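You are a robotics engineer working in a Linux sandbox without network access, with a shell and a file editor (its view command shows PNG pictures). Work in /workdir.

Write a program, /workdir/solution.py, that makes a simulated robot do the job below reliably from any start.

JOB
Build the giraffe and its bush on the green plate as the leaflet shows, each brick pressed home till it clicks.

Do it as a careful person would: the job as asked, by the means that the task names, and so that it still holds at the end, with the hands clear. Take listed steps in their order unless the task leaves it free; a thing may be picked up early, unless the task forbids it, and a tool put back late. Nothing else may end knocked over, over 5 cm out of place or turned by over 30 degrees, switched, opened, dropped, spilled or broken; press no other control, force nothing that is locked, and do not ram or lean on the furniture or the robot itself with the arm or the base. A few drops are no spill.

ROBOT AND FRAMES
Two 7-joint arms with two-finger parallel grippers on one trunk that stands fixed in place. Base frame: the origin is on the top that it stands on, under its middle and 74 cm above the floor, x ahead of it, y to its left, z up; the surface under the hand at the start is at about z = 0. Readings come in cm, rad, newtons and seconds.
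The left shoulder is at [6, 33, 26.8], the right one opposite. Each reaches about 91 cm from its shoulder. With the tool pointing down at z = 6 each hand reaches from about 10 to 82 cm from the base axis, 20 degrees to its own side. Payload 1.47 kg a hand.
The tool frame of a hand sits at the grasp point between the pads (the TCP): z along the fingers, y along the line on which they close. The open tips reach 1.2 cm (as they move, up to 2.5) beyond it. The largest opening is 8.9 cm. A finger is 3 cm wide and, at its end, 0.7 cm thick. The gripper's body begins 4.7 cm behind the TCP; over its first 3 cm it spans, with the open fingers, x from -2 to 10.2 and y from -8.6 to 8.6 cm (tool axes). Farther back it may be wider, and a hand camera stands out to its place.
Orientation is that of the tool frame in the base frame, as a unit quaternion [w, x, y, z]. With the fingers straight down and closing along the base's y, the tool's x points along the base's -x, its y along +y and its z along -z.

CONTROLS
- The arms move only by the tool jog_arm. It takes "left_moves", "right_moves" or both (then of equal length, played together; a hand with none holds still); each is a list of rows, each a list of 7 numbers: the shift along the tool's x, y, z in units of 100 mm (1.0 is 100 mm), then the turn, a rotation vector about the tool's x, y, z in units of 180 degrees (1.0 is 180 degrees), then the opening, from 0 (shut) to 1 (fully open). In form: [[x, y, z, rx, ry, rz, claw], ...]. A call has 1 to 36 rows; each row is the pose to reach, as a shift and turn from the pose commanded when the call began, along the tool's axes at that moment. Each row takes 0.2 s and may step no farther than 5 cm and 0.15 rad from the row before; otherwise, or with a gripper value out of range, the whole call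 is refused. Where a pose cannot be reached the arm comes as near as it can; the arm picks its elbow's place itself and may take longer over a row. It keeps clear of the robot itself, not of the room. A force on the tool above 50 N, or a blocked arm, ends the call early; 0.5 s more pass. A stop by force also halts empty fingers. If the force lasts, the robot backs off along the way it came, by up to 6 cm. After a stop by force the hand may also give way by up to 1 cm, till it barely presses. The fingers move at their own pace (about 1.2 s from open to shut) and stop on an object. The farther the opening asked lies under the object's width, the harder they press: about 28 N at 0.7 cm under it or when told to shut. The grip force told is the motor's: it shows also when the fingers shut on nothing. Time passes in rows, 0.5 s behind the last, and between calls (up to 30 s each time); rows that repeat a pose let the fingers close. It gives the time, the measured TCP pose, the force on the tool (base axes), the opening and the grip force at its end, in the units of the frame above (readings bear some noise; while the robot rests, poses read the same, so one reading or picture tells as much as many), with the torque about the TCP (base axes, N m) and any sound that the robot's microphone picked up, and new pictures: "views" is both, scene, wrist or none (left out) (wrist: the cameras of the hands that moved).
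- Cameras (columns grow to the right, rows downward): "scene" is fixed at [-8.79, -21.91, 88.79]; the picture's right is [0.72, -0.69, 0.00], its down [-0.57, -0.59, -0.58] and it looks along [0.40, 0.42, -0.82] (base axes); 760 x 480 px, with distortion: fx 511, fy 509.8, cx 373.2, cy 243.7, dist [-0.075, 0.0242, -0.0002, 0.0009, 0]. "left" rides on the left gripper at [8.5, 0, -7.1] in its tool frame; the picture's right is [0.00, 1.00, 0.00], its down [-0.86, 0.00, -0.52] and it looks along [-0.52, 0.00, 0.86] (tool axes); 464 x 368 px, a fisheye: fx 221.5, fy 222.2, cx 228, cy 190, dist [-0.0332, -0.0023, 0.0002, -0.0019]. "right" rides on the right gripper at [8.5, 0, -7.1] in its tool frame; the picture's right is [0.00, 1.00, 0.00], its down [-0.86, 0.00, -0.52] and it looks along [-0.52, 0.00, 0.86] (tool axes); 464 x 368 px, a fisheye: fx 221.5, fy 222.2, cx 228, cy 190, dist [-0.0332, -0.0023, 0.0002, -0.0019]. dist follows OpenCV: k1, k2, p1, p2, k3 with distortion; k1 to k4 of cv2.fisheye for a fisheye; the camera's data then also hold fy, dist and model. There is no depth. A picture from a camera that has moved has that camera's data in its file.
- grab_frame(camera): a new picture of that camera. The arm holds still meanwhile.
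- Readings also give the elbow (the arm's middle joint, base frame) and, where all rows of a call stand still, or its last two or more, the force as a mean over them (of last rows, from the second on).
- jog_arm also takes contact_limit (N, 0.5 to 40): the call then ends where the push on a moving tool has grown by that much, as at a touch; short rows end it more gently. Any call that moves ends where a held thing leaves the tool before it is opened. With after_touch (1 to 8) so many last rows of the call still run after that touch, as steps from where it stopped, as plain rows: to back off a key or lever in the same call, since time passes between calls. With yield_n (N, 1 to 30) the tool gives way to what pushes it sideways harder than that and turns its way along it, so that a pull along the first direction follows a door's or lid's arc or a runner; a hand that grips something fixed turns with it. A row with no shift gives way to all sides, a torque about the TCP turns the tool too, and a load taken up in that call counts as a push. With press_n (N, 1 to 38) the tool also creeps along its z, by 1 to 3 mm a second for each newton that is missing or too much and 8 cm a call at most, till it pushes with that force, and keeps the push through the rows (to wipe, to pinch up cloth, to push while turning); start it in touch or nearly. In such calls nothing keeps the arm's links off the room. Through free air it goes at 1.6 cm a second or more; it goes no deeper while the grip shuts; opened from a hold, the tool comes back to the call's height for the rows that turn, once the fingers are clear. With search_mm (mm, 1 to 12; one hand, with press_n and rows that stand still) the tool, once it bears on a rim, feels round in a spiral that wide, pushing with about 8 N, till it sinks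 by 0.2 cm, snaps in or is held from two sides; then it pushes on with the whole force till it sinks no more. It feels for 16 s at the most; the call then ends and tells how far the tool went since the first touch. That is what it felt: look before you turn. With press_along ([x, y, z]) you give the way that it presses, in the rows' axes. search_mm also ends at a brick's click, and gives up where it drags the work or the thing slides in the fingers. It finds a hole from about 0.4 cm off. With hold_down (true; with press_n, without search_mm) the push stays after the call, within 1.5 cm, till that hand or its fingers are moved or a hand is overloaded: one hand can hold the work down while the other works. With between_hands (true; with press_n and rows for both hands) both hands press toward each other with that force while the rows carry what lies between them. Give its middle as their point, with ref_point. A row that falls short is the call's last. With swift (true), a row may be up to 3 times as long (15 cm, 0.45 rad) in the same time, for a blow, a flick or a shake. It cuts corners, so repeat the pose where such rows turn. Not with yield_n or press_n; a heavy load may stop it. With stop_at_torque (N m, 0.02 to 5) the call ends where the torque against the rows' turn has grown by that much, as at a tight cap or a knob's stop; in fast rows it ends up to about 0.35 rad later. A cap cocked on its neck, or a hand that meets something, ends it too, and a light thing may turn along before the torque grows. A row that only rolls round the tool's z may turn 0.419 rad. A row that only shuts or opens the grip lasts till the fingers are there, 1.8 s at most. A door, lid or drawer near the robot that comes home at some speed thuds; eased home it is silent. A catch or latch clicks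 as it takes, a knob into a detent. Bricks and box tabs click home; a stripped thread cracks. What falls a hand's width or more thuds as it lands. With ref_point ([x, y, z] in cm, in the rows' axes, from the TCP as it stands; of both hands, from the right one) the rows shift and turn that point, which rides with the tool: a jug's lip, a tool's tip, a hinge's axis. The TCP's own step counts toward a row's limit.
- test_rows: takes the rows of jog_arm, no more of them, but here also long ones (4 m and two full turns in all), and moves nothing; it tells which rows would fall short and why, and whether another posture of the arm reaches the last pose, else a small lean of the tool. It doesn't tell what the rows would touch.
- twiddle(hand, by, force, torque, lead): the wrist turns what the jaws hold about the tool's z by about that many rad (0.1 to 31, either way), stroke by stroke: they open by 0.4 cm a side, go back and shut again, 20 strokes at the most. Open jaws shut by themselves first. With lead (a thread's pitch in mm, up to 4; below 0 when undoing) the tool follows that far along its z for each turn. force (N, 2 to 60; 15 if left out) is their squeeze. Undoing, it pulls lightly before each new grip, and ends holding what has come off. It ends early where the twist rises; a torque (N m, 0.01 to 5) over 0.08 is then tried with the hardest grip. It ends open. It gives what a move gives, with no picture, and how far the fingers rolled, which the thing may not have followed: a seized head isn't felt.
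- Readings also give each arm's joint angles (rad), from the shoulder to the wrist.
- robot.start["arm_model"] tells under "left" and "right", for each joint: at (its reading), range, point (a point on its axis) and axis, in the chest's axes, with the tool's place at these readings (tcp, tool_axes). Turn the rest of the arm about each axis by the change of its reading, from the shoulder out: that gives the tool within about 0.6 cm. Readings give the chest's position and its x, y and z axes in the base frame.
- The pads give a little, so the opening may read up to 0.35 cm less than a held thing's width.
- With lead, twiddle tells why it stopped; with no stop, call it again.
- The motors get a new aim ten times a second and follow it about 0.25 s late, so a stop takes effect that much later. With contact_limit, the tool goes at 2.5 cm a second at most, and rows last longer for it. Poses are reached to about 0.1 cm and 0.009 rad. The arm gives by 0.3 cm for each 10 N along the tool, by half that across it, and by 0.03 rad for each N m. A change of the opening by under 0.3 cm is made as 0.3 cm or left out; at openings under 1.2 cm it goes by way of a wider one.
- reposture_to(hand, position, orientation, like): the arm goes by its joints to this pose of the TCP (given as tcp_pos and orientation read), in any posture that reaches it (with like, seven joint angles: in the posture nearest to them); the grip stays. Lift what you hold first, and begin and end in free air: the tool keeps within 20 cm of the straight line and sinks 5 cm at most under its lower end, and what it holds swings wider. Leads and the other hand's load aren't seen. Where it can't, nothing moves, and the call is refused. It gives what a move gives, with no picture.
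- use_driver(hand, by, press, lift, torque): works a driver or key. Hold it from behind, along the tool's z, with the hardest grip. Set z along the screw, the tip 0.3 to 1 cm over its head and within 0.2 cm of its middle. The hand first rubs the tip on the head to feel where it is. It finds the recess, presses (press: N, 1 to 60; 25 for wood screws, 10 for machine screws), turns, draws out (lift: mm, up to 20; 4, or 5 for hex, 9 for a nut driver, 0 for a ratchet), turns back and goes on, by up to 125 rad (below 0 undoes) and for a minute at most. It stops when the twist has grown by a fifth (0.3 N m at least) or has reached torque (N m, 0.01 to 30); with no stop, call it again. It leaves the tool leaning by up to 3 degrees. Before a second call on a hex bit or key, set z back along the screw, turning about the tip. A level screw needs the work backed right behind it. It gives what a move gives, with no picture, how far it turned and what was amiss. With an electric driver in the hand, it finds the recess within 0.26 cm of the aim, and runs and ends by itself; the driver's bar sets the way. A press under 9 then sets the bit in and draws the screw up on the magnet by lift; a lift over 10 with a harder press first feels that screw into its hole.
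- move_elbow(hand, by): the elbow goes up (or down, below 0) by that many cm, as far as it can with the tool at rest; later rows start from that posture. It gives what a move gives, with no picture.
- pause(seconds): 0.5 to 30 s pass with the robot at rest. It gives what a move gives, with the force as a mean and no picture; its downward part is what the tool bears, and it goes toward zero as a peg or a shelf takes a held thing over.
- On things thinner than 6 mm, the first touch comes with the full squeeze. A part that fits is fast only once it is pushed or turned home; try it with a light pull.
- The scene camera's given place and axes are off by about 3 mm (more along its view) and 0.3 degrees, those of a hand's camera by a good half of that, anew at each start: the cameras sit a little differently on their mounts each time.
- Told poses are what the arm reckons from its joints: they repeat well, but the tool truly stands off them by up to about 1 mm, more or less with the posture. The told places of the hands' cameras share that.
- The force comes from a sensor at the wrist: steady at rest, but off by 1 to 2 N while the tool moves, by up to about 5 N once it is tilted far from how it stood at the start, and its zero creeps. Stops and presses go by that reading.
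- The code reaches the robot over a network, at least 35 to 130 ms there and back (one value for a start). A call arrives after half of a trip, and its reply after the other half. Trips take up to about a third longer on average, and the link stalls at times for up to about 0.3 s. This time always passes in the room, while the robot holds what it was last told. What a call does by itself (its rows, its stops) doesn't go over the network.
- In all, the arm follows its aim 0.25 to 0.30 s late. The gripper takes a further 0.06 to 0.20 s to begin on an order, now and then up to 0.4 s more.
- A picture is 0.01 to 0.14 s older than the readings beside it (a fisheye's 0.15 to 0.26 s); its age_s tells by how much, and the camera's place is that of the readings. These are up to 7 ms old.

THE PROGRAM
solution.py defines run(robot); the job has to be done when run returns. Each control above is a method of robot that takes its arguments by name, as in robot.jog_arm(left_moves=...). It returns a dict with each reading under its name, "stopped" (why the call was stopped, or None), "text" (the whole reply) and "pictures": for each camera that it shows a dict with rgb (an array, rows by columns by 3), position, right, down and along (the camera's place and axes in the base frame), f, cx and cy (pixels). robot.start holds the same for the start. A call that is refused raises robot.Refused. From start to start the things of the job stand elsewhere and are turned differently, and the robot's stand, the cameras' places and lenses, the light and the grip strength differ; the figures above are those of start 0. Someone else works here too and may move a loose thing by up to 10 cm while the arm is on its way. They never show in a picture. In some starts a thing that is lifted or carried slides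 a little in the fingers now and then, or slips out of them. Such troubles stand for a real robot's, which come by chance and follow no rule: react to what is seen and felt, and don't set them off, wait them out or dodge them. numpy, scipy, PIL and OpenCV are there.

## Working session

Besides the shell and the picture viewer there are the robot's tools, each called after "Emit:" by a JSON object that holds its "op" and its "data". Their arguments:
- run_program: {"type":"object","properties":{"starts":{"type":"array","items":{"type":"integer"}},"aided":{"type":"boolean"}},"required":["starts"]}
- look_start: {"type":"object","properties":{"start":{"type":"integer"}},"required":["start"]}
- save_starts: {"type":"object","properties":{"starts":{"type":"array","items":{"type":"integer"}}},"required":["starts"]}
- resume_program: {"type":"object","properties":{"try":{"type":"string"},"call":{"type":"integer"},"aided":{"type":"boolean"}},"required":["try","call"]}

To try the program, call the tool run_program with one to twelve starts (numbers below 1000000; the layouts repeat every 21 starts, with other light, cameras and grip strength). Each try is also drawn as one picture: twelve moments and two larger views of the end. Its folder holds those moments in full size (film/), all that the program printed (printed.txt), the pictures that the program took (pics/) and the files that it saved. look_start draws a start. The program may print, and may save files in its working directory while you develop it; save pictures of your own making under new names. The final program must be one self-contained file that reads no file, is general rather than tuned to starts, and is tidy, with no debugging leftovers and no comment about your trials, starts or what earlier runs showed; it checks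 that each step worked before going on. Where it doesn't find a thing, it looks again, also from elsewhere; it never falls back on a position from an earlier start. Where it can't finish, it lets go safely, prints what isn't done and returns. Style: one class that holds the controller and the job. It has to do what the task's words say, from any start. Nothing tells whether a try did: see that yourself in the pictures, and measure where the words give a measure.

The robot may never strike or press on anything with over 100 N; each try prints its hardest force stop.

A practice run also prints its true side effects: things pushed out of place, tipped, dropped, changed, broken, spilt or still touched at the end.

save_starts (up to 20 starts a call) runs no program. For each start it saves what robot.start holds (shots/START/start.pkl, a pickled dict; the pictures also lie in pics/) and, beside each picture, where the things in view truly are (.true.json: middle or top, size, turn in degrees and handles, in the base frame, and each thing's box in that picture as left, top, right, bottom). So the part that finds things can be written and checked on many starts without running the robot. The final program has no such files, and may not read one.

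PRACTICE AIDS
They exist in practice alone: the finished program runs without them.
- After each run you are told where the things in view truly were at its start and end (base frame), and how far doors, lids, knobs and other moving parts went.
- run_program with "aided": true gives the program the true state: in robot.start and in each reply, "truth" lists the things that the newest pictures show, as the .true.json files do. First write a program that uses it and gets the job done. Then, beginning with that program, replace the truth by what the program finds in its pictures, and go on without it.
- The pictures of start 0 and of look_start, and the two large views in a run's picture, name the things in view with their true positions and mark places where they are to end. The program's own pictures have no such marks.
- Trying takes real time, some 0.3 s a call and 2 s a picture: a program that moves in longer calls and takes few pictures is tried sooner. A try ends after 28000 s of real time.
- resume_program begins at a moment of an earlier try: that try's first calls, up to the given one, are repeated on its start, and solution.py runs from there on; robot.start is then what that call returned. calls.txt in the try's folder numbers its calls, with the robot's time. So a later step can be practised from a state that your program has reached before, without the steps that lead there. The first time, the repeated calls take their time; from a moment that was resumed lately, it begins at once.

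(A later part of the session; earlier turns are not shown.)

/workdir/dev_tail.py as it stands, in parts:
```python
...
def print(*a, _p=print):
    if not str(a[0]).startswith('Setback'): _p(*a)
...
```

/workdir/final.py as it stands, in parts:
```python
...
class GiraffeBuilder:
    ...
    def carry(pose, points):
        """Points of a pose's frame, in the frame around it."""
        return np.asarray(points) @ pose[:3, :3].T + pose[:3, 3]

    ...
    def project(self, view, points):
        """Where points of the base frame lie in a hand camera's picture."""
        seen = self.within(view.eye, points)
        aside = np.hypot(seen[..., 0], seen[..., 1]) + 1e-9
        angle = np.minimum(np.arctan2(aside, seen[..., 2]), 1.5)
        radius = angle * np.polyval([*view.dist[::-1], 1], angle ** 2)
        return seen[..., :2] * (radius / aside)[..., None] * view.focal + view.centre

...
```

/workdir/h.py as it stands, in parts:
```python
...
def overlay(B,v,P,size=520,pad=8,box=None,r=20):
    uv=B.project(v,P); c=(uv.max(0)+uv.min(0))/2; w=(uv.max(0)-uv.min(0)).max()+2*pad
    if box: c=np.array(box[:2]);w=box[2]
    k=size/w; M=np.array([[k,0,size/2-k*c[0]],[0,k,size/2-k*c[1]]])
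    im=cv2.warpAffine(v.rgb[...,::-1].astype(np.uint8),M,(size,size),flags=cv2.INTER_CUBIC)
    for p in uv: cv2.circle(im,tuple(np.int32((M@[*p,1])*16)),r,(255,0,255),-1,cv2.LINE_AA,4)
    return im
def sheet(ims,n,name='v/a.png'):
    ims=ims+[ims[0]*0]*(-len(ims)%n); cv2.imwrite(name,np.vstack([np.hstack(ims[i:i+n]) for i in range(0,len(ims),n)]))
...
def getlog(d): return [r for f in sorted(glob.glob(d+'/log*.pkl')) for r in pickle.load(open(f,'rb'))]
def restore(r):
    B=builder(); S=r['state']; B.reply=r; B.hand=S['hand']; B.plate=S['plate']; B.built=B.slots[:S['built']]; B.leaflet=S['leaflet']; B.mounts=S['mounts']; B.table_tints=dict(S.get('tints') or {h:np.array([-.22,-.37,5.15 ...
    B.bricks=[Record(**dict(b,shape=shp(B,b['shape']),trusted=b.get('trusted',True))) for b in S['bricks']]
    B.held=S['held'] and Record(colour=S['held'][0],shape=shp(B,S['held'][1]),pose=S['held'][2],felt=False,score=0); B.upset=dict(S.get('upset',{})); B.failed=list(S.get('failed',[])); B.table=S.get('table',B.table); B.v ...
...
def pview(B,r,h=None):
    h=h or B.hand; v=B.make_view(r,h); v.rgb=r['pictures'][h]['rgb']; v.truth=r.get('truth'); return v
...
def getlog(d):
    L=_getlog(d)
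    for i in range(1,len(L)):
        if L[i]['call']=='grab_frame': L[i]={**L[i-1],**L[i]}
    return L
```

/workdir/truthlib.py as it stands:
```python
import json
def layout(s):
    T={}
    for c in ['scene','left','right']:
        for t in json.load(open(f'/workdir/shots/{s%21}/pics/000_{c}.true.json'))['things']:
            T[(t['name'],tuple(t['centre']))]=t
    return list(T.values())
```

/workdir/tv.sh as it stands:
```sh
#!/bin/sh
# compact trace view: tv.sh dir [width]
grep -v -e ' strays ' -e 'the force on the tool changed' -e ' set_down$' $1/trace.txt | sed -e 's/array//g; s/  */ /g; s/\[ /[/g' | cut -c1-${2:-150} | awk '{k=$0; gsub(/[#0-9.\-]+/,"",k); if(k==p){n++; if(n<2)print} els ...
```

```bash
cd /workdir; sed -n 1,300p src/60_job.py
```

```text
    # ----------------------------------------------------------------- looking

    def look(self):
        """Takes in the working hand's picture; gives the model's fit in it, or None."""
        view = self.view(self.hand)
        scene = self.without(view, [(self.held.shape, view.tool @ self.held.pose)] if self.held else [])
        fit = self.find_model(scene)
        if fit and (self.plate is None or self.range(view, fit.pose) < 1.5 * view.eye[2, 3] + 4):
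            self.plate = self.flat(fit.pose)
        if not self.held:
            self.note_bricks(scene)
        return fit

    def survey(self):
        """Looks over the whole table with both hands, from elsewhere than last time, and finds all things anew."""
        replies, radius = [], SURVEY_RADII[self.surveys % len(SURVEY_RADII)]
        self.surveys += 1
        for hand in sorted(SIDES, key=lambda hand: SIDES[hand] * self.tool(hand)[1, 3]):
            self.gaps[hand] = FULL_GAP
            self.unwind(hand)
            stance = self.present_stance(hand)
            for bearing in (-1.0, -0.4, 0.3, 1.0):
                goal = np.array([radius, bearing * SIDES[hand], SURVEY_HEIGHT, 0, 0, 0])
                risen = np.r_[stance[:2], max(stance[2], SURVEY_HEIGHT), stance[3:]]
                self.move(hand, self.sweep(hand, [stance, risen, goal]), picture=True)
                replies.append((hand, self.reply))
                stance = self.present_stance(hand)
            self.move(hand, self.straight(self.tool(hand), self.parking(hand), 3.5))
            if hand not in self.table_tints:
                self.calibrate(hand, [reply for _, reply in replies[-4:]])
        views = [self.make_view(reply, hand) for hand, reply in replies]
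        self.bricks, self.visited, self.leaflet = [], [], self.find_leaflet(views)
        fits = [(fit.score - 0.01 * self.range(view, fit.pose), fit.pose)
                for view, fit in zip(views, map(self.find_model, views)) if fit]
        if not fits or self.leaflet is None:
            raise RuntimeError("the plate or the leaflet is not to be seen")
        self.plate = self.flat(max(fits, key=lambda fit: fit[0])[1])
        self.furniture = np.unique(np.vstack([self.furniture, self.find_furniture(views)]), axis=0)
        if not self.built:
            self.plate = max(self.plate, self.spun(self.plate, np.pi), key=lambda plate: min(
                np.linalg.norm(self.carry(plate, [3.2, 1.6, 0]) - shoulder) for shoulder in SHOULDERS.values()))
        self.hand = min(SIDES, key=lambda hand: np.linalg.norm(self.plate[:3, 3] - SHOULDERS[hand]))
        for view in views:
            self.note_bricks(view)
        places = [brick.pose[:2, 3] for brick in self.bricks if brick.seen > 1]
        self.table = np.vstack([self.table, *places, self.carry(self.plate, self.shapes["plate"].corners)[:, :2]])

    def look_at(self, place, heights):
        """Looks at a place from the first of these heights over it to which a hand finds a way; gives the model's fit."""
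        hands = sorted(SIDES, key=lambda hand: np.linalg.norm(place - SHOULDERS[hand]) - 15 * (hand == self.hand))
        for hand, height, twist in product([self.hand] if self.held else hands, heights, (0, 1.2, -1.2, 2.3, -2.3)):
            radius, bearing = self.stance(hand, self.pose(place))[:2]
            goal = self.stance_pose(hand, np.clip(radius, 22, 62), bearing, min(place[2] + height, 36), twist)
            if self.strain(hand, goal) < np.inf and self.travel(hand, goal):
                return self.look()
        return None

    def look_for_model(self):
        """Finds the model in the hand's picture or, failing that, from high above."""
        if self.look() is None and self.look_at(self.plate[:3, 3], (SURVEY_HEIGHT,)) is None:
            self.leaflet = None
            raise RuntimeError("the plate is not where it was")

    def search(self, kind):
        """Looks, pausing after each look, wherever a missing brick may be: where it fell, round the model, everywhere."""
        for _ in range(2):
            if kind in self.upset:
                around = self.ring(self.plate[:3, 3], 10, 4)[:, :3]
                for place in [self.upset[kind], *around]:
                    self.look_at(place, (24, 30, 35))
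                    yield True
            self.upset.setdefault(kind, self.plate[:3, 3])
            self.survey()
            yield True

    def find_bricks(self, colour, shape, count=1):
        """The loose bricks of a kind, the surest first; while there are too few, looks closer and then farther."""
        search = self.search((colour, shape.name))
        while True:
            alike = sorted((brick for brick in self.bricks if brick.colour == colour),
                           key=lambda brick: -brick.merit - 9 * brick.trusted)
            doubtful = [brick for brick in alike if (brick.range > 26 or brick.trusted and brick.seen < 2)
                        and all(np.linalg.norm(brick.pose[:3, 3] - place) > 2 for place in self.visited)]
            fitting = [brick for brick in alike if brick.shape.kind is shape
                       and (brick.seen > 1 if brick.trusted else all(brick is not other for other in doubtful))]
            if len(fitting) >= count:
                return fitting
            if (colour, shape.name) in self.upset:
                doubtful = [brick for brick in doubtful if not brick.trusted or brick.seen < 2]
            if doubtful and len(self.visited) < 20:
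                brick = min(doubtful, key=lambda brick: brick.merit - (brick.shape.kind is shape))
                self.visited.append(brick.pose[:3, 3])
                self.look_at(brick.pose[:3, 3], (30,) if brick.trusted and brick.seen < 2 else (12, 20, 30))
            elif not next(search, False):
                return fitting

    def fit_held(self, view):
        """Measures where between the pads the brick sits, and how far it has slid down in them.

        A picture that shows it less well than an earlier one changes nothing.
        """
        held, fits = self.held, []
        turn = self.pose(-held.pose[:3, 3]) @ held.pose
        spread = [0.2, 0.03, 2e-3, 1e-3, 1e-3, 0.1 if held.shape.name == "2x2 round" else 1e-3]
        for slid in (0,) if held.felt else (0, 0.25, 0.5, 0.75):
            fit = self.fit(view, view.tool @ self.pose(held.pose[:3, 3] + [0, 0, slid]),
                           lambda pose: self.visible_edges(view, pose, [(held.shape, turn)], [], view.clear), spread)
            pose = np.linalg.inv(view.tool) @ fit.pose @ turn
            fits.append((fit.score + 0.06 * (slid == 0) - 0.4 * abs(pose[0, 3] - held.pose[0, 3]), pose))
        score, pose = max(fits, key=lambda fit: fit[0])
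        if score > held.score - 0.1:
            held.score, held.pose = max(score, held.score), pose
        if score < (0.15 if held.score > 0.45 else 0.33) or held.pose[2, 3] > self.reach(held.shape) + LAYER - 0.45:
            raise RuntimeError("the brick has slid in the fingers")

    # ------------------------------------------------------ taking and placing

    def approach(self, plan):
        """Brings a hand over the move that plan gives, till a picture from near by confirms it; gives it, or None."""
        confirmed = 0
        for _ in range(20):
            move = plan()
            if move is None:
                break
            self.use(move.hand)
            self.gaps[self.hand] = move.gap
            shift, turn = map(np.linalg.norm, self.between(self.tool(), self.raised(move.pose, PICK_HOVER)))
            fresh = move.brick.clock >= self.reply["clock"]
            confirmed += fresh and move.brick.range < NEAR
            if fresh and shift < 2.5 and turn < 0.3:
                return move
            if self.hover(self.hand, move.pose, PICK_HOVER):
                if fresh and confirmed > 2 and shift < 12:
                    return move
                self.look()
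                if move.brick.clock < self.reply["clock"] and any(brick is move.brick for brick in self.bricks):
                    self.failed.append((self.hand, move.pose))
                    move.brick.seen = 1
        return None

    def relocate(self, move):
        """Carries or slides a brick to somewhere handier."""
        if move.slide is None:
            self.take(move)
            self.set_down()
        else:
            self.handled, self.visited = (move.brick.colour, move.brick.shape.name), []
            self.drag(move)
            move.brick.pose = move.slide @ move.brick.pose
            self.forget([move.brick])
            self.upset[self.handled] = move.brick.pose[:3, 3]
            self.look()

    def fetch(self, slot):
        """Gets a brick for the slot into a hand, held so that it can go there."""
        for detours in range(8):
            self.gather()
            move = self.approach(lambda: self.plan_grasp(slot, self.find_bricks(slot.colour, slot.shape), detours))
            if move is None:
                break
            if move.seat is not None:
                self.take(move)
                return
            self.relocate(move)
        self.failed = []
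        raise RuntimeError(f"no {slot.colour} {slot.shape.name} brick is to be found or got at")

    def off_their_feet(self, colour, shape):
        """Those of the bricks of a kind that are still needed which do not stand upright on the table."""
        count = sum(slot.colour == colour and slot.shape is shape for slot in self.slots[len(self.built):])
        return [brick for brick in self.find_bricks(colour, shape, count)[:count] if brick.shape is not shape]

    def gather(self):
        """Finds the bricks that may have fallen and stands them on their feet again."""
        for colour, name in list(self.upset):
            fallen = []

            def plan():
                fallen[:] = self.off_their_feet(colour, self.shapes[name])
                return self.plan_move(fallen)

            for move in islice(iter(lambda: self.approach(plan), None), 8):
                self.relocate(move)
            if not fallen:
                del self.upset[colour, name]
        doubted = [brick for brick in self.bricks if not brick.trusted and all(brick.colour != kind[0] for kind in self.upset)]
        for brick in doubted:
            brick.trusted, brick.seen, brick.clock = True, 2 if brick.merit > 1.7 else 1, -1
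        self.forget([brick for brick in doubted if brick.shape is not brick.shape.kind])

    def hemmed_in(self):
        """The loose bricks that the growing model will put out of reach before their turn comes."""
        for brick in self.bricks:
            turn = max((step for step, slot in enumerate(self.slots)
                        if slot.colour == brick.colour and slot.shape is brick.shape), default=0)
            if turn > len(self.built) and brick.trusted and brick.seen > 1 and np.linalg.norm((brick.pose - self.plate)[:3, 3]) < 17:
                if len(list(islice(self.rough_grasps([brick], turn), 5))) < 5:
                    yield brick

    def clear_site(self):
        """Moves such bricks away while there is room to take them."""
        def plan():
            return min(self.rough_grasps(list(self.hemmed_in())), default=None, key=lambda grasp: grasp.cost)

        for move in islice(iter(lambda: self.approach(plan), None), 3):
            self.relocate(move)

    def take(self, grasp):
        """Goes down to a brick, grips it and lifts it."""
        brick, self.handled = grasp.brick, (grasp.brick.colour, grasp.brick.shape.name)
        self.visited = []
        self.failed.append((self.hand, grasp.pose))
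        self.go(self.raised(grasp.pose, 2.4), 1.5)
        self.go(grasp.pose, 0.5, contact_limit=8)
        self.forget([brick])
        gap, width = self.set_gap(0), 2 * brick.shape.half.min()
        if gap < width - 0.45 or (gap > width + 0.12 and grasp.seat is not None):
            self.set_gap(grasp.gap)
            raise RuntimeError("the fingers did not close on the brick's sides")
        hold = np.linalg.inv(self.tool()) @ grasp.pose @ grasp.hold
        if grasp.seat is not None:
            hold = self.pose([hold[0, 3], 0, hold[2, 3]], Rotation.from_matrix(grasp.hold[:3, :3]).as_rotvec())
        self.held = Record(colour=brick.colour, shape=brick.shape, pose=hold, origin=grasp.pose, score=0, felt=False,
                           wandered=False)
        if self.is_caught():
            raise RuntimeError("the brick has caught on the model")
        self.go(self.raised(self.tool(), PICK_HOVER))
        if brick.shape is brick.shape.kind:
            self.failed.pop()

    def let_go(self, gap, rise=PICK_HOVER):
        """Opens the fingers and rises, ending with a picture."""
        self.held = None
        self.set_gap(min(gap, FULL_GAP))
        self.go(self.raised(self.tool(), rise), 1.5, picture=True)

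    def set_down(self):
        """Puts the held brick on a free spot or, where that fails or has failed before, back where it was."""
        held, gap, spots = self.held, self.reply[self.hand + "_finger_gap"], list(islice(self.free_spots(), 40))
        back, held.wandered = [held.origin] * held.wandered, True
        for spot in chain(back, islice(filter(self.is_handy, spots), 6), spots[:12], [held.origin]):
            if self.hover(self.hand, spot, PICK_HOVER, picture=False):
                if spot is held.origin:
                    self.failed.append((self.hand, spot))
                self.go(self.raised(spot, 1.4))
                self.jog(self.hand, self.straight(self.tool(), self.raised(spot, -0.4), 0.15), contact_limit=4)
                pose = self.flat(spot @ held.pose)
                if (held.colour, held.shape.name) in self.upset:
                    self.upset[held.colour, held.shape.name] = pose[:3, 3]
                else:
                    self.bricks.append(Record(colour=held.colour, shape=held.shape, pose=pose, merit=0, seen=2,
                                              trusted=True, range=99, clock=-1))
                self.let_go(gap + 1.5)
                self.look()
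                return
        raise RuntimeError("there is no free spot to set the brick down")

    def drag(self, move):
        """Slides a thing over the table, with the shut finger tips pressed on it."""
        self.failed.append((self.hand, move.pose))
        self.go(self.raised(move.pose, 2.4), 1.5)
        self.go(self.raised(move.pose, 0.5), 0.5, contact_limit=6)
        start, push = self.tool(), DRAG_FORCE + self.reply[self.hand + "_force"][2]
        self.jog(self.hand, [start] * 6 + self.straight(start, move.slide @ start, 0.7),
                 press_n=float(np.clip(push, 2, 12)), press_along=[*map(float, -start[2, :3])])
        self.aims[self.hand] = self.tool()
        self.go(self.raised(self.tool(), 1.5), 0.75)
        self.let_go(4.0, PICK_HOVER - 1.5)

    def aim(self, place):
        """The tool pose that seats the held brick at a place on the plate, from one picture of both."""
        self.fit_held(self.view(self.hand))
        fit = self.look()
        if fit is None:
            return None
        target = self.pose(self.carry(fit.pose, place[:3, 3]), [0, 0, self.yaw(fit.pose @ place)])
        return target @ np.linalg.inv(self.pose(HELD_OFFSET) @ self.held.pose)

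    def hover_over(self, slot):
        """Brings the held brick over its slot, wherever the plate is now; gives the place and the seat."""
        for _ in range(5):
            seat = next((seat for seat in self.seats(self.hand, slot, self.held.pose)
                         if self.hover(self.hand, seat.tool, PLACE_HOVER)), None)
            if seat is None:
                raise RuntimeError("the brick cannot go to its place as it is held")
            tool = self.aim(seat.place)
            if tool is None:
                if self.look_at(self.plate[:3, 3], (SURVEY_HEIGHT,)) is None:
                    self.leaflet = None
                    break
            elif np.linalg.norm(tool[:3, 3] - seat.tool[:3, 3]) < 1.2:
                return seat.place, tool
        raise RuntimeError("the plate is not where it was")

    def aside(self, slot):
        """A small shift away from the bricks that stand beside a slot."""
        away = np.zeros(3)
        for other in self.built:
            apart = slot.place[:3, 3] - other.place[:3, 3]
```

```bash
cd /workdir; sed -n 301,600p src/60_job.py
```

```text
            if abs(apart[2]) < 0.5 and np.linalg.norm(apart) < 2.1 * slot.shape.half[0]:
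                away += apart / np.linalg.norm(apart)
        return self.pose(self.plate[:3, :3] @ away * 0.25)

    def line_up(self, place, seat):
        """Corrects by sight, just over the studs, till the brick stands true over its place; gives the seat, or None."""
        for _ in range(4):
            self.go(self.raised(seat, PLACE_NEAR), 0.5, picture=True)
            last, seat = seat, self.aim(place)
            shift, turn = self.between(last, last if seat is None else seat)
            if seat is None or np.linalg.norm(shift) > 0.8:
                break
            if np.linalg.norm(shift[:2]) < 0.15 and np.linalg.norm(turn) < 0.015:
                return seat
        return None

    def inward(self, tool):
        """The level direction from a tool pose to the working hand's shoulder."""
        return np.r_[(SHOULDERS[self.hand] - tool[:3, 3])[:2] / self.stance(self.hand, tool)[0], 0]

    def touch(self, level):
        """Comes down from free air to about that tool pose; gives the height at which it meets something."""
        self.rest = np.array(self.reply[self.hand + "_force"])
        for heights in ((0.35, 0.1, -0.12), (-0.24,), (-0.36,), (-0.5,), (-0.7,)):
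            self.jog(self.hand, [self.raised(level, height) for height in heights])
            if self.load()[2] > 1.6:
                return self.tool()[2, 3]
        raise RuntimeError("there is nothing where the hand is to press")

    def rub(self, level):
        """Rubs the brick lightly to and fro on the studs, so that it drops into their lead-in."""
        depths = np.linspace(0.04, 0.22, len(RUB))
        lean = ARM_LEAN * self.inward(level) - [0, 0, 1]
        self.jog(self.hand, [self.raised(level, 0.2)] * 2 + [self.pose(depth * lean) @ level @ self.pose([*shift, 0])
                                                            for shift, depth in zip(RUB, depths)])

    def is_home(self, floor):
        """Whether the brick has clicked and the tool has sunk below that height."""
        return self.clicks > 0 and self.tool()[2, 3] < floor

    def press(self, least, most, floor):
        """Presses straight down till the force is at its most; gives how far the hand sank.

        The least force will do once the brick is home. The arm gives outward under the
        push, so each step leans inward and also yields to the sideways force that is left.
        At the end the push is taken off.
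        """
        hand, start = self.hand, self.tool()
        for _ in range(16):
            force, off = self.load(), (self.tool() - start)[:3, 3]
            missing = (least if self.is_home(floor) else most) - force[2]
            if missing < 0 or off[2] < -0.8:
                break
            depth = 0.25 if missing > 5 else 0.12
            step = np.r_[0.012 * force[:2] - 0.6 * off[:2], -depth] + ARM_LEAN * depth * self.inward(start)
            self.jog(hand, self.straight(self.aims[hand], self.pose(step) @ self.aims[hand], 0.14))
        self.jog(hand, self.straight(self.aims[hand], self.tool(), 0.5))
        return start[2, 3] - self.tool()[2, 3]

    def tamp(self, slot):
        """Lets go of a brick that has found the studs and presses on it with the finger tips; gives how far it sank."""
        grip, shape = self.tool(), slot.shape
        self.let_go(2 * shape.half[1] + 0.8, 3.0)
        middle = shape.studs.mean(0) if shape.form == "slope" else self.within(slot.place, self.support(slot))
        spots = [[*middle[:2], LAYER + STUD_HEIGHT]]
        if shape.name == "2x6":
            spots = [[x * PITCH, 0, LAYER + STUD_HEIGHT] for x in (0, -2, 2)]
        if shape.name == "2x3 slope":
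            spots.append([PAD, 0, LAYER - (LAYER - LIP) / 4])
        reach, sunk = self.tip(self.set_gap(0)), np.zeros(len(spots))
        for force in TAMP_FORCES:
            home = True
            for number, spot in enumerate(spots):
                level = grip.copy()
                level[:3, 3] = self.carry(self.plate @ slot.place, np.add(spot, [0, 0, reach + 0.2]))
                self.go(self.raised(level, 0.8), 1.0)
                self.touch(level)
                sunk[number] += self.press(FIRM_FORCE + 5, force, level[2, 3] - 0.1)
                home &= self.is_home(level[2, 3] - 0.1)
                self.go(self.raised(level, 1.6))
            if home:
                break
        self.set_gap(2 * shape.half[1] + 0.8)
        return sunk.max()

    def plug(self, place, seat):
        """Sets the held brick into the lead-in of its studs and presses; gives how far it sank from on top of them.

        A first touch beside the place tells how high the brick stands on top of the studs,
        and with that how deep it sits in the fingers. Where it cannot be lined up after a
        touch, it has caught already and the model follows it.
        """
        held, bias, seat = self.held, self.bias[self.hand], self.line_up(place, seat)
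        if seat is None:
            raise RuntimeError("the brick does not come to stand over its place")
        least = FIRM_FORCE if len(held.shape.studs) > 1 else 5
        top = self.touch(self.pose(self.plate[:3, 1] * 0.22 + [0, 0, ON_STUDS]) @ seat)
        lower, held.felt = np.clip(top - seat[2, 3] - ON_STUDS, -0.4, 0.4), True
        if lower < -0.1 and self.press(least, max(least, 8), top - 0.17) > 0.17:
            self.press(least, HELD_FORCE, top + 0.12 - TRAVEL)
            return top + 0.12 - self.tool()[2, 3]
        contact = self.tool()
        if abs(lower) > 0.08:
            held.pose, held.score = self.pose([-0.6 * lower, 0, lower]) @ held.pose, 0.0
            seat = self.line_up(place, seat @ self.pose([0.6 * lower, 0, -lower]))
        for offset in SEARCH:
            if seat is None:
                self.go(self.raised(contact, 0.4), 0.5)
                self.touch(contact)
            else:
                self.rub(self.pose([0, 0, top - seat[2, 3]]) @ seat @ self.pose([*bias + offset, 0]))
            contact = self.tool()
            if seat is None or contact[2, 3] < top - 0.05:
                self.press(least, HELD_FORCE, top - TRAVEL)
                if seat is None or self.tool()[2, 3] < top - 0.15 or len(held.shape.studs) > 4:
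                    bias[:] = np.clip(bias + 0.25 * offset, -0.1, 0.1)
                    return top - self.tool()[2, 3]
            top = max(top, contact[2, 3])
            seat = self.line_up(place, seat)
        raise RuntimeError("the brick does not find the studs")

    def lifts_model(self, grip):
        """Raises the gripped brick a little; whether the model comes up with it, in which case it goes down again."""
        self.go(self.raised(grip, 0.8), 0.4, picture=True)
        view = self.view(self.hand)
        resting, lifted = (self.model_fit(view, self.pose([0, 0, height]) @ self.plate, (4, 2.5, 1.5)).score
                           for height in (0, 0.75))
        if lifted > resting:
            self.go(self.raised(grip, 0.05), 0.4)
        return lifted > resting

    def holds_fast(self, grip):
        """Grips a brick on the model again and tries it with a light pull."""
        self.go(self.raised(grip, 3.0))
        self.go(grip, 0.5, contact_limit=8)
        self.set_gap(0)
        return self.lifts_model(grip)

    def finish(self, slot, travel):
        """Makes sure that the held brick, which has sunk that far onto its studs, is home, and leaves it."""
        held, grip = self.held, self.tool()
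        if not self.clicks or travel < TRAVEL - 0.03:
            travel += self.tamp(slot)
            if (not self.clicks or travel < 0.2) and travel < TRAVEL and not self.holds_fast(grip):
                self.held = held
                raise RuntimeError("the brick does not go home")
        self.built.append(slot)
        self.handled = None
        self.let_go(2 * slot.shape.half[1] + 0.8, PLACE_HOVER + 1 if self.held else 4.0)
        self.look()

    def place(self, slot):
        """Presses the held brick home in its slot."""
        place, seat = self.hover_over(slot)
        aside, self.clicks = self.aside(slot), 0
        above, near = aside @ self.raised(seat, PLACE_HOVER - 0.5), aside @ self.raised(seat, PLACE_NEAR)
        self.move(self.hand, self.straight(self.tool(), above, 1) + self.straight(above, near, 0.5), contact_limit=6)
        self.finish(slot, self.plug(place, seat))

    def is_caught(self):
        """Whether the held brick lies on the model and does not come off by itself."""
        pose = self.tool() @ self.held.pose
        over = (np.abs(self.within(self.plate, pose[:3, 3])[:2]) < self.shapes["plate"].half + 0.5).all()
        return over and self.sink(self.held.shape, pose) < 0.4 and self.lifts_model(self.tool())

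    def settle_caught(self):
        """Presses a brick home that has caught in its slot; rocks one that has caught elsewhere till it comes off."""
        slot, held, grip = self.slots[len(self.built)], self.held, self.tool()
        corners = self.within(self.plate @ slot.place, self.carry(grip @ held.pose, held.shape.corners))
        off = np.linalg.norm(corners[:, None] - slot.shape.corners, axis=2).min(1).max()
        if held.colour == slot.colour and held.shape.kind is slot.shape and off < 0.6:
            self.clicks = 0
            self.finish(slot, 0.0)
            return
        foot = self.pose((grip @ held.pose)[:3, 3])
        for lean, axis in product((0.24, 0.36), np.array([(1, 0, 0), (-1, 0, 0), (0, 1, 0), (0, -1, 0)])):
            rocked = foot @ self.pose([0, 0, 1.4 * lean], lean * axis) @ np.linalg.inv(foot) @ grip
            self.jog(self.hand, self.straight(self.aims[self.hand], rocked, 0.2), contact_limit=15)
            if not self.lifts_model(grip):
                return
        self.let_go(self.reply[self.hand + "_finger_gap"] + 1.0)

    def is_workable(self, plate, margin):
        """Whether one hand or the other can bring every brick that is left to its slot on a plate at that pose."""
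        points, boxes = self.obstacles(steps=-1), self.hand_boxes(4.0)
        for slot in self.slots[len(self.built):]:
            place, twins = plate @ slot.place, max(2, slot.shape.twins)
            seats = [self.pose(place[:3, 3] + [0, 0, 3.1]) @ self.attitude(self.yaw(place) + turn * 2 * np.pi / twins)
                     for turn in range(twins)]
            if min(self.stance(hand, place)[0] for hand in SIDES) < 21.7 + margin or not any(
                    self.strain(hand, seat) < 5 and self.clearance([seat], boxes, points) > 0.3
                    for hand, seat in product(SIDES, seats)):
                return False
        return True

    def plate_slides(self):
        """Slides of the plate, the shortest first, over free table to where it can be built on."""
        points, shape = self.obstacles(steps=-1), self.shapes["plate"]
        shifts = sorted((np.array([x, y, 0]) for x, y in product(np.arange(-15.0, 15.1, 1.5), repeat=2)), key=np.linalg.norm)
        for need, shift in product((1.5, 0.3), shifts[1:]):
            way = [self.pose(share * shift) @ self.plate for share in (1, 0.8, 0.6, 0.4, 0.2)]
            if (self.inland(way[0][:3, 3]) > 0 and self.room(shape, way[0], points) > need
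                    and all(self.room(shape, plate, points) > 0.1 for plate in way[1:]) and self.is_workable(way[0], 1.3)):
                yield self.pose(shift)

    def plate_drags(self):
        """The ways to slide the plate there by its free studs."""
        spots = self.carry(self.plate, [[x, y, PLATE + STUD_HEIGHT] for x in (-4.8, -2.4, 0, 2.4, 4.8) for y in (-3.2, 0, 3.2)])
        for slide in islice(self.plate_slides(), 5):
            yield from self.drags(spots, slide, self.obstacles(), self.obstacles(steps=-1))

    def shift_plate(self):
        """Slides the plate to where the hands can build on it."""
        for move in islice(self.plate_drags(), 4):
            self.use(move.hand)
            self.gaps[self.hand], plate = 0.0, self.plate
            if self.hover(self.hand, move.pose, PICK_HOVER):
                self.look_for_model()
                if np.abs(self.plate - plate).max() < 0.8:
                    self.drag(move)
                    self.plate = move.slide @ self.plate
                    self.look_for_model()
                return

    # ----------------------------------------------------------------- the job

    def recover(self, thorough):
        """After a setback: rises, puts down what the hand still holds and looks again; thorough: at the whole table."""
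        hand, tool = self.hand, self.tool()
        if self.handled:
            self.upset[self.handled], self.handled = tool[:3, 3] * [1, 1, 0], None
        if not self.held and self.gaps[hand] == 0:
            self.set_gap(3.0)
        self.aims[hand] = tool
        if self.held and self.is_caught():
            self.settle_caught()
        tool = self.tool()
        rise = np.clip(SURVEY_HEIGHT - tool[2, 3], 0, PICK_HOVER)
        self.jog(hand, self.straight(tool, self.raised(tool, rise), 1.5))
        self.aims[hand] = self.tool()
        self.look()
        if self.held:
            self.set_down()
        if thorough:
            self.survey()

    def build_next(self):
        """Does the leaflet's next step."""
        if self.leaflet is None or self.plate is None:
            self.survey()
        self.gather()
        for _ in range(3):
            if not self.is_workable(self.plate, 0.0):
                self.shift_plate()
        self.clear_site()
        slot = self.slots[len(self.built)]
        self.fetch(slot)
        self.place(slot)

    def inspect(self):
        """Checks from above that the model stands as it was built."""
        if self.built and self.look_at(self.plate[:3, 3], (SURVEY_HEIGHT + 3,)) is None:
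            raise RuntimeError("the model does not look as it should")

    def attempt(self, action, *arguments):
        """Does one thing; False, with the reason printed, where it fails."""
        try:
            action(*arguments)
        except (RuntimeError, self.robot.Refused) as setback:
            print(f"Setback with {len(self.built)} bricks built: {setback}")
            return False
        return True

    def run(self):
        setbacks, sound = 0, True
        while len(self.built) < len(self.slots) and setbacks < MAX_SETBACKS:
            count = len(self.built)
            sound = self.attempt(self.build_next) if sound else self.attempt(self.recover, setbacks % 4 == 0)
            setbacks = 0 if len(self.built) > count else setbacks + (not sound)
        if not sound:
            self.attempt(self.recover, False)
        self.attempt(self.inspect)
        self.attempt(self.park)
        for number, slot in list(enumerate(self.slots, 1))[len(self.built):]:
            print(f"Not built: brick {number}, the {slot.colour} {slot.shape.name}")
        if len(self.built) == len(self.slots):
            print("The giraffe and its bush are built.")


def run(robot):
    GiraffeBuilder(robot).run()
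```

```bash
cd /workdir; ./tv.sh runs/035_start332 170 | sed -n 159,204p;  cat h.py; cat dev_tail.py
```

```text
#609 t897.9 cpu62 STEP 15 brown 1x1 round
 #614 move left b1x1 round [28.36 39.71 0. ] tilt0.0 m1.80 rg19 r23 psi13 p-0 gap3.1 cost0.7 r26 psi42 p-0
 #620 FORCED SLIP brown 1x1 round at [30.53 34.9 15.23]
!! #621 move: RuntimeError('the brick has slipped out of the fingers')
 #621 RECOVER
 #624 gather {('brown', '1x1 round'): ([30.69, 33.84, 0. ])}
 #624 look_at [34.92 20.17 0.01] (12, 20, 30)
#628 t925.4 cpu69 STEP 15 brown 1x1 round
 #628 gather {('brown', '1x1 round'): ([30.69, 33.84, 0. ])}
 #632 move left b1x1 round [33.25 44.83 0. ] tilt0.0 m1.80 rg19 r30 psi7 p-0 gap3.1 cost0.7 r26 psi42 p-0
 #639 FORCED SLIP brown 1x1 round at [34.4 36.64 12.48]
!! #640 move: RuntimeError('the brick has slipped out of the fingers')
 #640 RECOVER
 #643 gather {('brown', '1x1 round'): ([34.38, 35. , 0. ])}
 #643 look_at [34.8 20.16 0. ] (12, 20, 30)
 #647 look_at [34.38 35. 0. ] (24, 30, 35)
   ...x3
#658 t964.9 cpu76 STEP 15 brown 1x1 round
 #658 gather {('brown', '1x1 round'): ([34.38, 35. , 0. ])}
 #663 move left b1x1 round [25.43 26.6 0. ] tilt0.0 m1.95 rg20 r21 psi76 p-33 gap3.1 cost24.6 ROUGH [-0.58 0. 0. ]
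 #676 gather {('brown', '1x1 round'): ([32. , 34.5, 0. ])}
 #680 move left b1x1 round [32.17 34.87 0. ] tilt0.0 m1.99 rg19 r26 psi11 p-0 gap3.1 cost0.8 r26 psi43 p-0
 #688 aim [-0.03 -0.07 4.16] [0.07 0.09 -0.1 ] held [-0.18 -0. 3.07] (0.66, 0.53)
 #690 aim [0.04 0.03 0.7 ] [0.07 0.09 0.05] held [-0.21 -0. 3.07] (0.66, 0.54)
 #691 touch -0.01 F [-0.5 0. 2.7]
 #692 rub dz 0.00 rad -0.05 tan -0.00 F [-0.6 0.6 4.7]
 #693 aim [-0.02 0.01 0.79] [0.07 0.09 0.31] held [-0.2 -0. 3.07] (0.66, 0.55)
 #694 rub dz -0.02 rad -0.04 tan -0.02 F [-0.6 0. 4.9]
 #695 aim [-0.02 -0.01 0.82] [-0.02 0.16 -0.28] held [-0.2 -0.01 3.07] (0.66, 0.55)
 #696 rub dz -0.03 rad -0.06 tan -0.01 F [-0.7 0.9 4.6]
 #697 aim [0.08 0.02 0.7 ] [-0.09 0.07 0.21] held [-0.21 -0.01 3.07] (0.66, 0.58)
 #698 rub dz -0.03 rad -0.01 tan 0.01 F [-0.8 0.9 4.8]
 #699 aim [0.03 0.04 0.73] [-0.02 0.16 0.35] held [-0.22 -0.01 3.07] (0.66, 0.57)
 #700 rub dz -0.02 rad -0.08 tan -0.02 F [-1.9 0.5 5.2]
 #701 aim [-0.02 0. 0.77] [-0.09 0.07 -0.01] held [-0.19 -0.01 3.07] (0.66, 0.56)
 #702 rub dz -0.01 rad -0.09 tan -0.02 F [-2.1 0.6 5.5]
 #703 aim [0.03 -0.06 0.74] [-0.09 0.06 0.02] held [-0.19 -0.01 3.07] (0.66, 0.58)
 #704 rub dz -0.03 rad -0.10 tan -0.02 F [-1.2 0.8 5.5]
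 #705 aim [0. -0.03 0.75] [-0.09 0.06 -0.14] held [-0.2 -0.01 3.07] (0.66, 0.58)
 #706 rub dz -0.02 rad -0.06 tan 0.01 F [-1.2 1.2 5.1]
 #707 aim [0.01 0.06 0.81] [-0.09 0.06 -0.01] held [-0.21 -0.01 3.07] (0.66, 0.57)
 #708 rub dz -0.02 rad -0.08 tan -0.00 F [-1.2 1. 5.3]
 #709 aim [-0.01 0.02 0.72] [-0.09 0.06 0.01] held [-0.2 -0.01 3.07] (0.66, 0.55)
 #710 rub dz -0.03 rad -0.06 tan -0.02 F [-1.3 0.5 5.5]
 #711 aim [0.06 0.02 0.74] [-0.09 0.06 0.07] held [-0.21 -0.01 3.07] (0.66, 0.57)
!! #711 plug: RuntimeError('the brick does not find the studs')
import pickle,glob,time,sys
exec(''.join(open(f).read() for f in sorted(glob.glob('src/[0-7]*.py'))))
np.set_printoptions(precision=3,suppress=True,linewidth=200)
_S0=pickle.load(open('shots/0/start.pkl','rb'))
def builder(): return GiraffeBuilder(Record(start=_S0))
def load(f):
    L=pickle.load(open(f,'rb')); B=builder()
    R=[(r,h) for i,r in enumerate(L[1:],1) for h in ('left','right') if h in r['pictures'] and np.linalg.norm(np.subtract(r[h+'_tcp_pos'],L[i-1][h+'_tcp_pos']))>.5]
    for h in ('left','right'):
        W=[r for r,k in R if k==h and r[h+'_finger_gap']>8][:4]
        if W: B.calibrate(h,W)
    V=[]
    for r,h in R: V.append(B.make_view(r,h)); V[-1].truth=r.get('truth'); V[-1].rgb=r['pictures'][h]['rgb']
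    return B,V
def overlay(B,v,P,size=520,pad=8,box=None,r=20):
    uv=B.project(v,P); c=(uv.max(0)+uv.min(0))/2; w=(uv.max(0)-uv.min(0)).max()+2*pad
    if box: c=np.array(box[:2]);w=box[2]
    k=size/w; M=np.array([[k,0,size/2-k*c[0]],[0,k,size/2-k*c[1]]])
    im=cv2.warpAffine(v.rgb[...,::-1].astype(np.uint8),M,(size,size),flags=cv2.INTER_CUBIC)
    for p in uv: cv2.circle(im,tuple(np.int32((M@[*p,1])*16)),r,(255,0,255),-1,cv2.LINE_AA,4)
    return im
def sheet(ims,n,name='v/a.png'):
    ims=ims+[ims[0]*0]*(-len(ims)%n); cv2.imwrite(name,np.vstack([np.hstack(ims[i:i+n]) for i in range(0,len(ims),n)]))
def bgr(v): return v.rgb[...,::-1].astype(np.uint8).copy()
def outline(im,m,c=(255,0,255)):
    cv2.drawContours(im,cv2.findContours(m.astype(np.uint8),cv2.RETR_LIST,cv2.CHAIN_APPROX_NONE)[0],-1,c,1); return im

from truthlib import layout
def kind(n):
    c='lime' if 'light' in n else n.split()[0]
    k='plate' if 'plate' in n else ('2x2 round' if c=='lime' else '1x1 round') if 'round' in n else {'two':'2x2','three':'2x3','six':'2x6'}[n.split()[1].split('-')[2]]+(' slope' if 'slope' in n else '')
    return c,k
def tpose(B,t): return B.pose([*t['centre'][:2],t['foot_top_z'][0]],[0,0,np.radians(t['yaw'])])
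def startview(s):
    r=pickle.load(open(f'shots/{s}/start.pkl','rb')); B=builder(); B.calibrate('right',[r]); v=B.make_view(r,'right'); v.truth=layout(s); return B,v
def lastrun(s=None,k=-1): return sorted(glob.glob('runs/*_start%s'%('*' if s is None else s)))[k]
def getlog(d): return [r for f in sorted(glob.glob(d+'/log*.pkl')) for r in pickle.load(open(f,'rb'))]
def restore(r):
    B=builder(); S=r['state']; B.reply=r; B.hand=S['hand']; B.plate=S['plate']; B.built=B.slots[:S['built']]; B.leaflet=S['leaflet']; B.mounts=S['mounts']; B.table_tints=dict(S.get('tints') or {h:np.array([-.22,-.37,5.15]) for h in SIDES})
    B.bricks=[Record(**dict(b,shape=shp(B,b['shape']),trusted=b.get('trusted',True))) for b in S['bricks']]
    B.held=S['held'] and Record(colour=S['held'][0],shape=shp(B,S['held'][1]),pose=S['held'][2],felt=False,score=0); B.upset=dict(S.get('upset',{})); B.failed=list(S.get('failed',[])); B.table=S.get('table',B.table); B.visited=list(S.get('visited',[])); return B
def shp(B,n): return B.shapes[n] if '/' not in n else B.shapes[n.split('/')[0]].fallen[int(n.split('/')[1])]
def at(L,n): return next(r for r in L if r['n']>=n)
def pview(B,r,h=None):
    h=h or B.hand; v=B.make_view(r,h); v.rgb=r['pictures'][h]['rgb']; v.truth=r.get('truth'); return v
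_getlog=getlog
def getlog(d):
    L=_getlog(d)
    for i in range(1,len(L)):
        if L[i]['call']=='grab_frame': L[i]={**L[i-1],**L[i]}
    return L


# ======================= development instrumentation =======================
import pickle, time, traceback
np.set_printoptions(precision=2, suppress=True, linewidth=200)
_LOG = []; _OUT = []; _CAP = [2300, 16]
def _say(*a): _OUT.append(' '.join(str(x) for x in a))
def _nm(s): return s.name if s is s.kind else s.name + '/%d' % [x is s for x in s.kind.fallen].index(True)
class _Robot:
    def __init__(s, r): s.r = r; s.start = r.start; s.Refused = r.Refused; s.n = 0; s.B = None
    def __getattr__(s, name):
        def call(**kw):
            s.n += 1
            if s.B.reply['clock'] > _CAP[0] or sum(l.startswith('!!') for l in _OUT) > _CAP[1]: raise SystemError('dev cap')
            try: out = getattr(s.r, name)(**kw)
            except s.r.Refused as e: _say('  REFUSED', name, e); raise
            B = s.B
            for p in out.get('pictures', {}).values(): p['rgb'] = globals().get('_cast', lambda x: x)(p['rgb'])
            if name == 'test_rows':
                if 'fall short' in out['text']: _say('  test:', out['text'][:150].replace('\n', ' | '))
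                return out
            _LOG.append(dict(out, n=s.n, call=name, state=dict(hand=B.hand, plate=B.plate, built=len(B.built), leaflet=B.leaflet,
                        upset=dict(B.upset), visited=list(B.visited), failed=list(B.failed), table=B.table, tints=dict(B.table_tints), held=B.held and (B.held.colour, _nm(B.held.shape), B.held.pose), mounts={h: m.copy() for h, m in B.mounts.items()},
                        bricks=[dict(vars(b), shape=_nm(b.shape)) for b in B.bricks])))
            extra = [l for l in out['text'].split('\n') if not l.startswith(('left_', 'right_', 'chest', 'clock', 'head', 'left joints', 'right joints')) and 'picture' not in l]
            h = B.hand or 'left'
            if out.get('stopped') or any('heard' in l and 'click' not in l for l in extra): _say(f'  #{s.n} t{out["clock"]}', out.get('stopped') and out['stopped'][:110], [l for l in extra if 'heard' in l], np.array(out[h+'_tcp_pos']), 'F', out[h+'_force'], 'gap', out[h+'_finger_gap'])
            return out
        return call
def _wrap(name, before=None, after=None):
    f = getattr(GiraffeBuilder, name, None)
    if f is None: return
    def g(self, *a, **k):
        t = before and before(self, *a, **k)
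        if t: _say(t)
        try: r = f(self, *a, **k)
        except (RuntimeError, LookupError) as e:
            if not getattr(e, 'said', 0): e.said = 1; _say(f'!! #{self.robot.n} {name}: {e!r}')
            raise
        if after:
            t = after(self, r, *a, **k)
            if t: _say(t)
        return r
    setattr(GiraffeBuilder, name, g)
def _st(B, h, p): s = B.stance(h, p); return f'r{s[0]:.0f} psi{np.degrees(s[3]):.0f} p{np.degrees(s[4]):.0f}' + (f' roll{np.degrees(s[5]):.0f}' if abs(s[5]) > .1 else '')
def _aim(B, r, place):
    if r is None: return '  aim: no model'
    sh, tu = B.between(B.tool(), r)
    return f'  #{B.robot.n} aim {sh} {np.degrees(tu)} held {B.held.pose[:3,3]} {getattr(B, "_sc", None)}'
def _fit(B, r, *a): B._sc = (round(float(getattr(B.held, 'score', 0)), 2), r and round(float(r.score), 2))
_wrap('find_model', after=_fit)
_wrap('survey', after=lambda B, r, *a: f'#{B.robot.n} survey plate {B.plate[:2,3]} {np.degrees(B.yaw(B.plate)):.0f} leaflet {B.leaflet[:2,3]} ' + str(sorted((b.colour[0]+b.shape.name+('?' if b.seen < 2 else '')) for b in B.bricks)))
_wrap('fetch', before=lambda B, s: f'#{B.robot.n} t{B.reply["clock"]} cpu{time.process_time():.0f} STEP {len(B.built)} {s.colour} {s.shape.name}')
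def _mv(B, g): return f'{g.hand} {g.brick.colour[0]}{_nm(g.brick.shape)} {g.brick.pose[:3,3]} tilt{np.arccos(min(1,g.brick.pose[2,2])):.1f} m{g.brick.merit:.2f} rg{g.brick.range:.0f} {_st(B, g.hand, g.pose)} gap{g.gap:.1f} cost{g.cost:.1f} ' + (f'DRAG{g.slide[:2,3]}' if g.slide is not None else 'ROUGH ' + str(np.array(B.landing(g.brick.shape, g.hold))) if g.seat is None else _st(B, g.hand, g.seat))
_wrap('approach', after=lambda B, g, *a: g and f'  #{B.robot.n} move ' + _mv(B, g))
_wrap('hover', after=lambda B, r, h, p, *a, **k: not r and f'  #{B.robot.n} nohover {h} {_st(B, h, p)} {p[:3,3]}')
_wrap('gather', before=lambda B: B.upset and f'  #{B.robot.n} gather {B.upset}')
_wrap('off_their_feet', after=lambda B, r, c, s: f'  #{B.robot.n} strays ' + str([(_nm(b.shape), b.pose[:3,3].round(1), round(float(b.merit),2), int(b.range)) for b in B.bricks if b.colour == c and not b.trusted]).replace('array',''))
_wrap('lifts_model', after=lambda B, r, *a: f'  #{B.robot.n} lifts_model {r}')
_wrap('aim', after=_aim)
def _press(B, r, least, most, floor):
    T = [x for x in _LOG if x['n'] > B._p0[0]]; h = B.hand
    return f'  #{B.robot.n} press {least:.0f}-{most:.0f} -> clk {B.clicks} sunk {r:.2f} over {B.tool()[2,3]-floor:.2f} Fz {np.array([x[h+"_force"][2]-B.rest[2] for x in T]).round(0)} z {np.array([x[h+"_tcp_pos"][2]-B._p0[1] for x in T])}'
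_wrap('press', before=lambda B, *a: setattr(B, '_p0', (B.robot.n, B.tool()[2,3])), after=_press)
_wrap('plug', after=lambda B, r, *a: f'  #{B.robot.n} plug travel {r:.2f} clicks {B.clicks} bias {B.bias[B.hand]}')
_wrap('touch', after=lambda B, r, l: f'  #{B.robot.n} touch {r-l[2,3]:.2f} F {B.load()}')
_wrap('rub', after=lambda B, r, l: f'  #{B.robot.n} rub dz {(B.tool()-l)[2,3]:.2f} rad {-(B.tool()-l)[:3,3]@B.inward(l):.2f} tan {np.cross((B.tool()-l)[:3,3],B.inward(l))[2]:.2f} F {B.load()}')
_wrap('shift_plate', before=lambda B: f'  #{B.robot.n} shift_plate from {B.plate[:2,3]} {np.degrees(B.yaw(B.plate)):.0f}', after=lambda B, r: f'  #{B.robot.n} shifted to {B.plate[:2,3]} {np.degrees(B.yaw(B.plate)):.0f}')
_wrap('tamp', before=lambda B, *a: f'  #{B.robot.n} tamp')
_wrap('recover', before=lambda B, *a: f'  #{B.robot.n} RECOVER')
_wrap('look_at', before=lambda B, p, h: f'  #{B.robot.n} look_at {p} {h}')
for _n in ('drag', 'inspect', 'take', 'set_down', 'place', 'hover_over', 'line_up', 'travel', 'move', 'find_bricks', 'fit_held', 'jog', 'look_for_model'): _wrap(_n)
_wrap('set_down', before=lambda B, *a: f'  #{B.robot.n} set_down')
def print(*a, _p=print):
    if not str(a[0]).startswith('Setback'): _p(*a)
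def run(robot):
    R = _Robot(robot); B = R.B = GiraffeBuilder(R)
    try: globals().get('_experiment', GiraffeBuilder.run)(B)
    except Exception: _say(traceback.format_exc()[-400:])
    _say(f'END built {len(B.built)} calls {R.n} t {B.reply["clock"]} cpu {time.process_time():.0f}')
    print(_OUT[-1], 'setbacks', sum(l.startswith('!!') for l in _OUT))
    open('trace.txt', 'w').write('\n'.join(_OUT) + '\n'); part = []; k = 0
    for r in _LOG + [None]:
        if r is None or sum(len(x.get('pictures', {})) for x in part) >= 55: pickle.dump(part, open(f'log{k:02d}.pkl', 'wb')); part = []; k += 1
        part.append(r)
```

View /workdir/runs/035_start332/film.png

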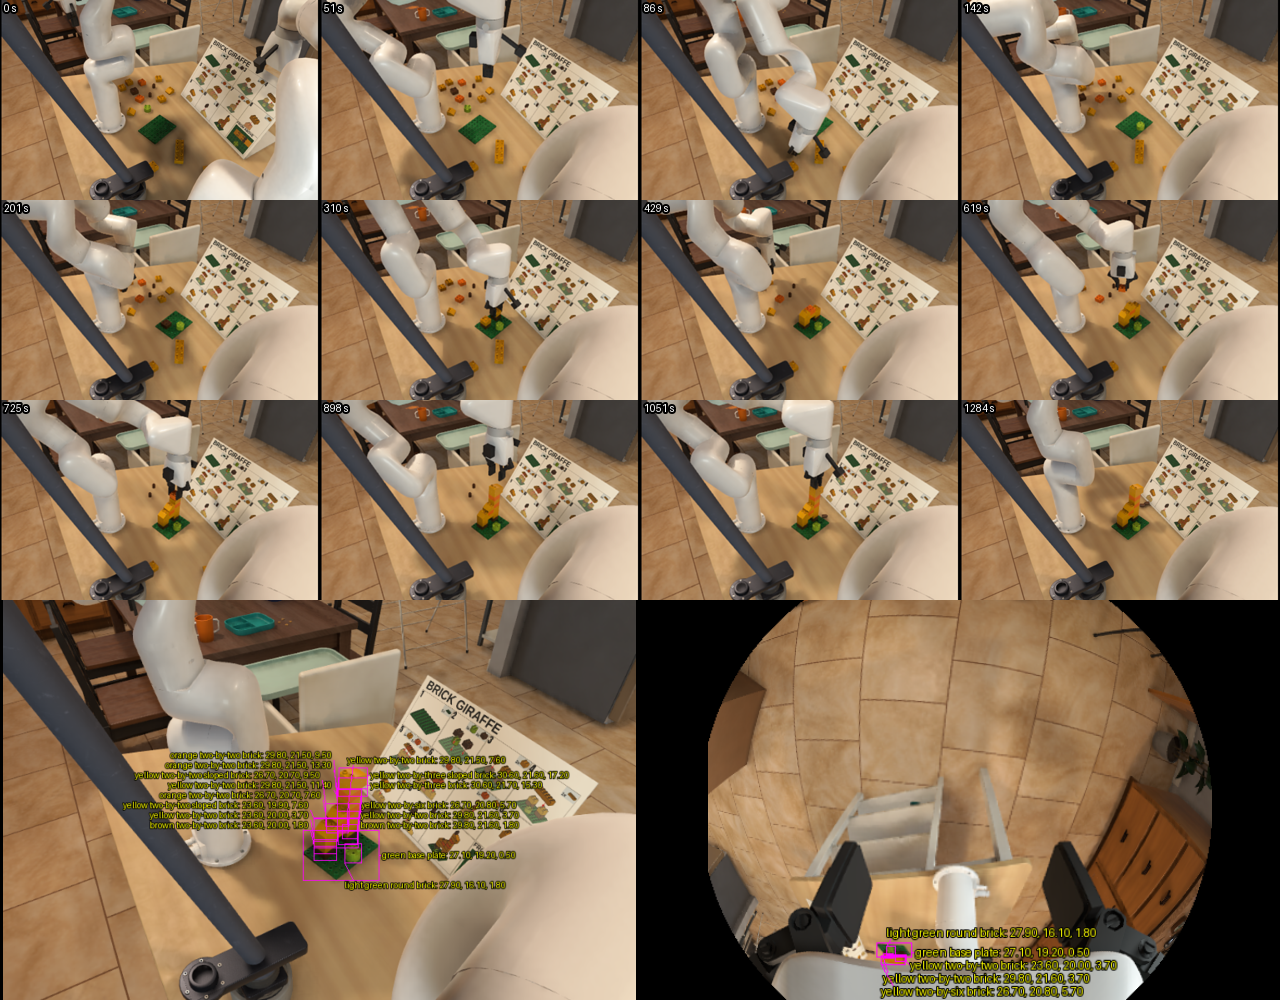

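```bash
cd /workdir; cat tp.py; cat > /tmp/a.py <<'E'
import sys; sys.path.insert(0,'/workdir')
from h import *
L=getlog('runs/035_start332'); ims=[]
for n,P in [(663,[25.43,26.6,1]),(676,[32.17,34.87,1]),(680,[32.17,34.87,1]),(688,None),(693,None),(722,[24.69,7.26,1]),(728,[35,20.2,1]),(732,[24.69,7.26,1]),(758,[37.66,26.42,1])]:
    r=next(r for r in L if r['n']>=n and r.get('pictures')); B=restore(r); v=pview(B,r,'left')
    P=np.array(P) if P else B.carry(v.tool,[0,0,2.5])
    c=B.project(v,P); im=overlay(B,v,P[None]+[[0,0,50]],size=400,box=(*c,80),r=1)
    cv2.putText(im,str(r['n']),(5,20),0,.7,(255,255,255),2); ims.append(im)
    print(r['n'],[(t['name'][:22],np.round(t['centre'],1).tolist(),{k:t[k] for k in t if k not in('name','centre','box','boxes')}) for t in r.get('truth',[]) if 'brown round' in t['name'] or 'one-by' in t['name']])
sheet(ims,3)
E
python3 /tmp/a.py
```

```text
from h import *
def show(d,ns,colour=None,zoom=None):
    L=getlog(d); ims=[]
    for n in ns:
        k=next(i for i,r in enumerate(L) if r['n']>=n and r.get('pictures')); r=L[k]; B=restore(L[k+1]); v=pview(B,r,list(r['pictures'])[-1])
        im=cv2.resize(bgr(v),None,fx=2,fy=2,interpolation=cv2.INTER_CUBIC)
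        for b in B.bricks:
            if colour in (None,b.colour):
                c=B.project(v,B.carry(b.pose,b.shape.outline))*2+.5; cv2.polylines(im,[np.int32(cv2.convexHull(np.float32(c)))],True,(255,0,255) if b.trusted else (255,255,0),1,cv2.LINE_AA)
                if not b.trusted and (zoom is None or np.hypot(*(b.pose[:2,3]-zoom))<9): print(r['n'],b.colour,b.shape.name,[x is b.shape for x in b.shape.kind.fallen].index(True) if b.shape is not b.shape.kind else 'up',b.pose[:3,3].round(1),'tilt %.2f m%.2f rg%.0f'%(np.arccos(min(1,b.pose[2,2])),b.merit,b.range))
        if zoom is not None:
            c=np.int32(B.project(v,np.r_[zoom,2.])*2); im=cv2.getRectSubPix(im,(500,420),(float(c[0]),float(c[1])))
        cv2.putText(im,str(r['n']),(5,20),0,.6,(255,255,255),2); ims.append(im)
    return ims
if __name__=='__main__':
    sheet(show('runs/029_start232',[283,287,305],'yellow',np.array([25.5,12]))+show('runs/029_start229',[1638,1645,1713],'yellow',np.array([34.4,0])),3)
663 []
676 []
680 []
688 []
693 []
722 []
728 []
732 []
762 []
```

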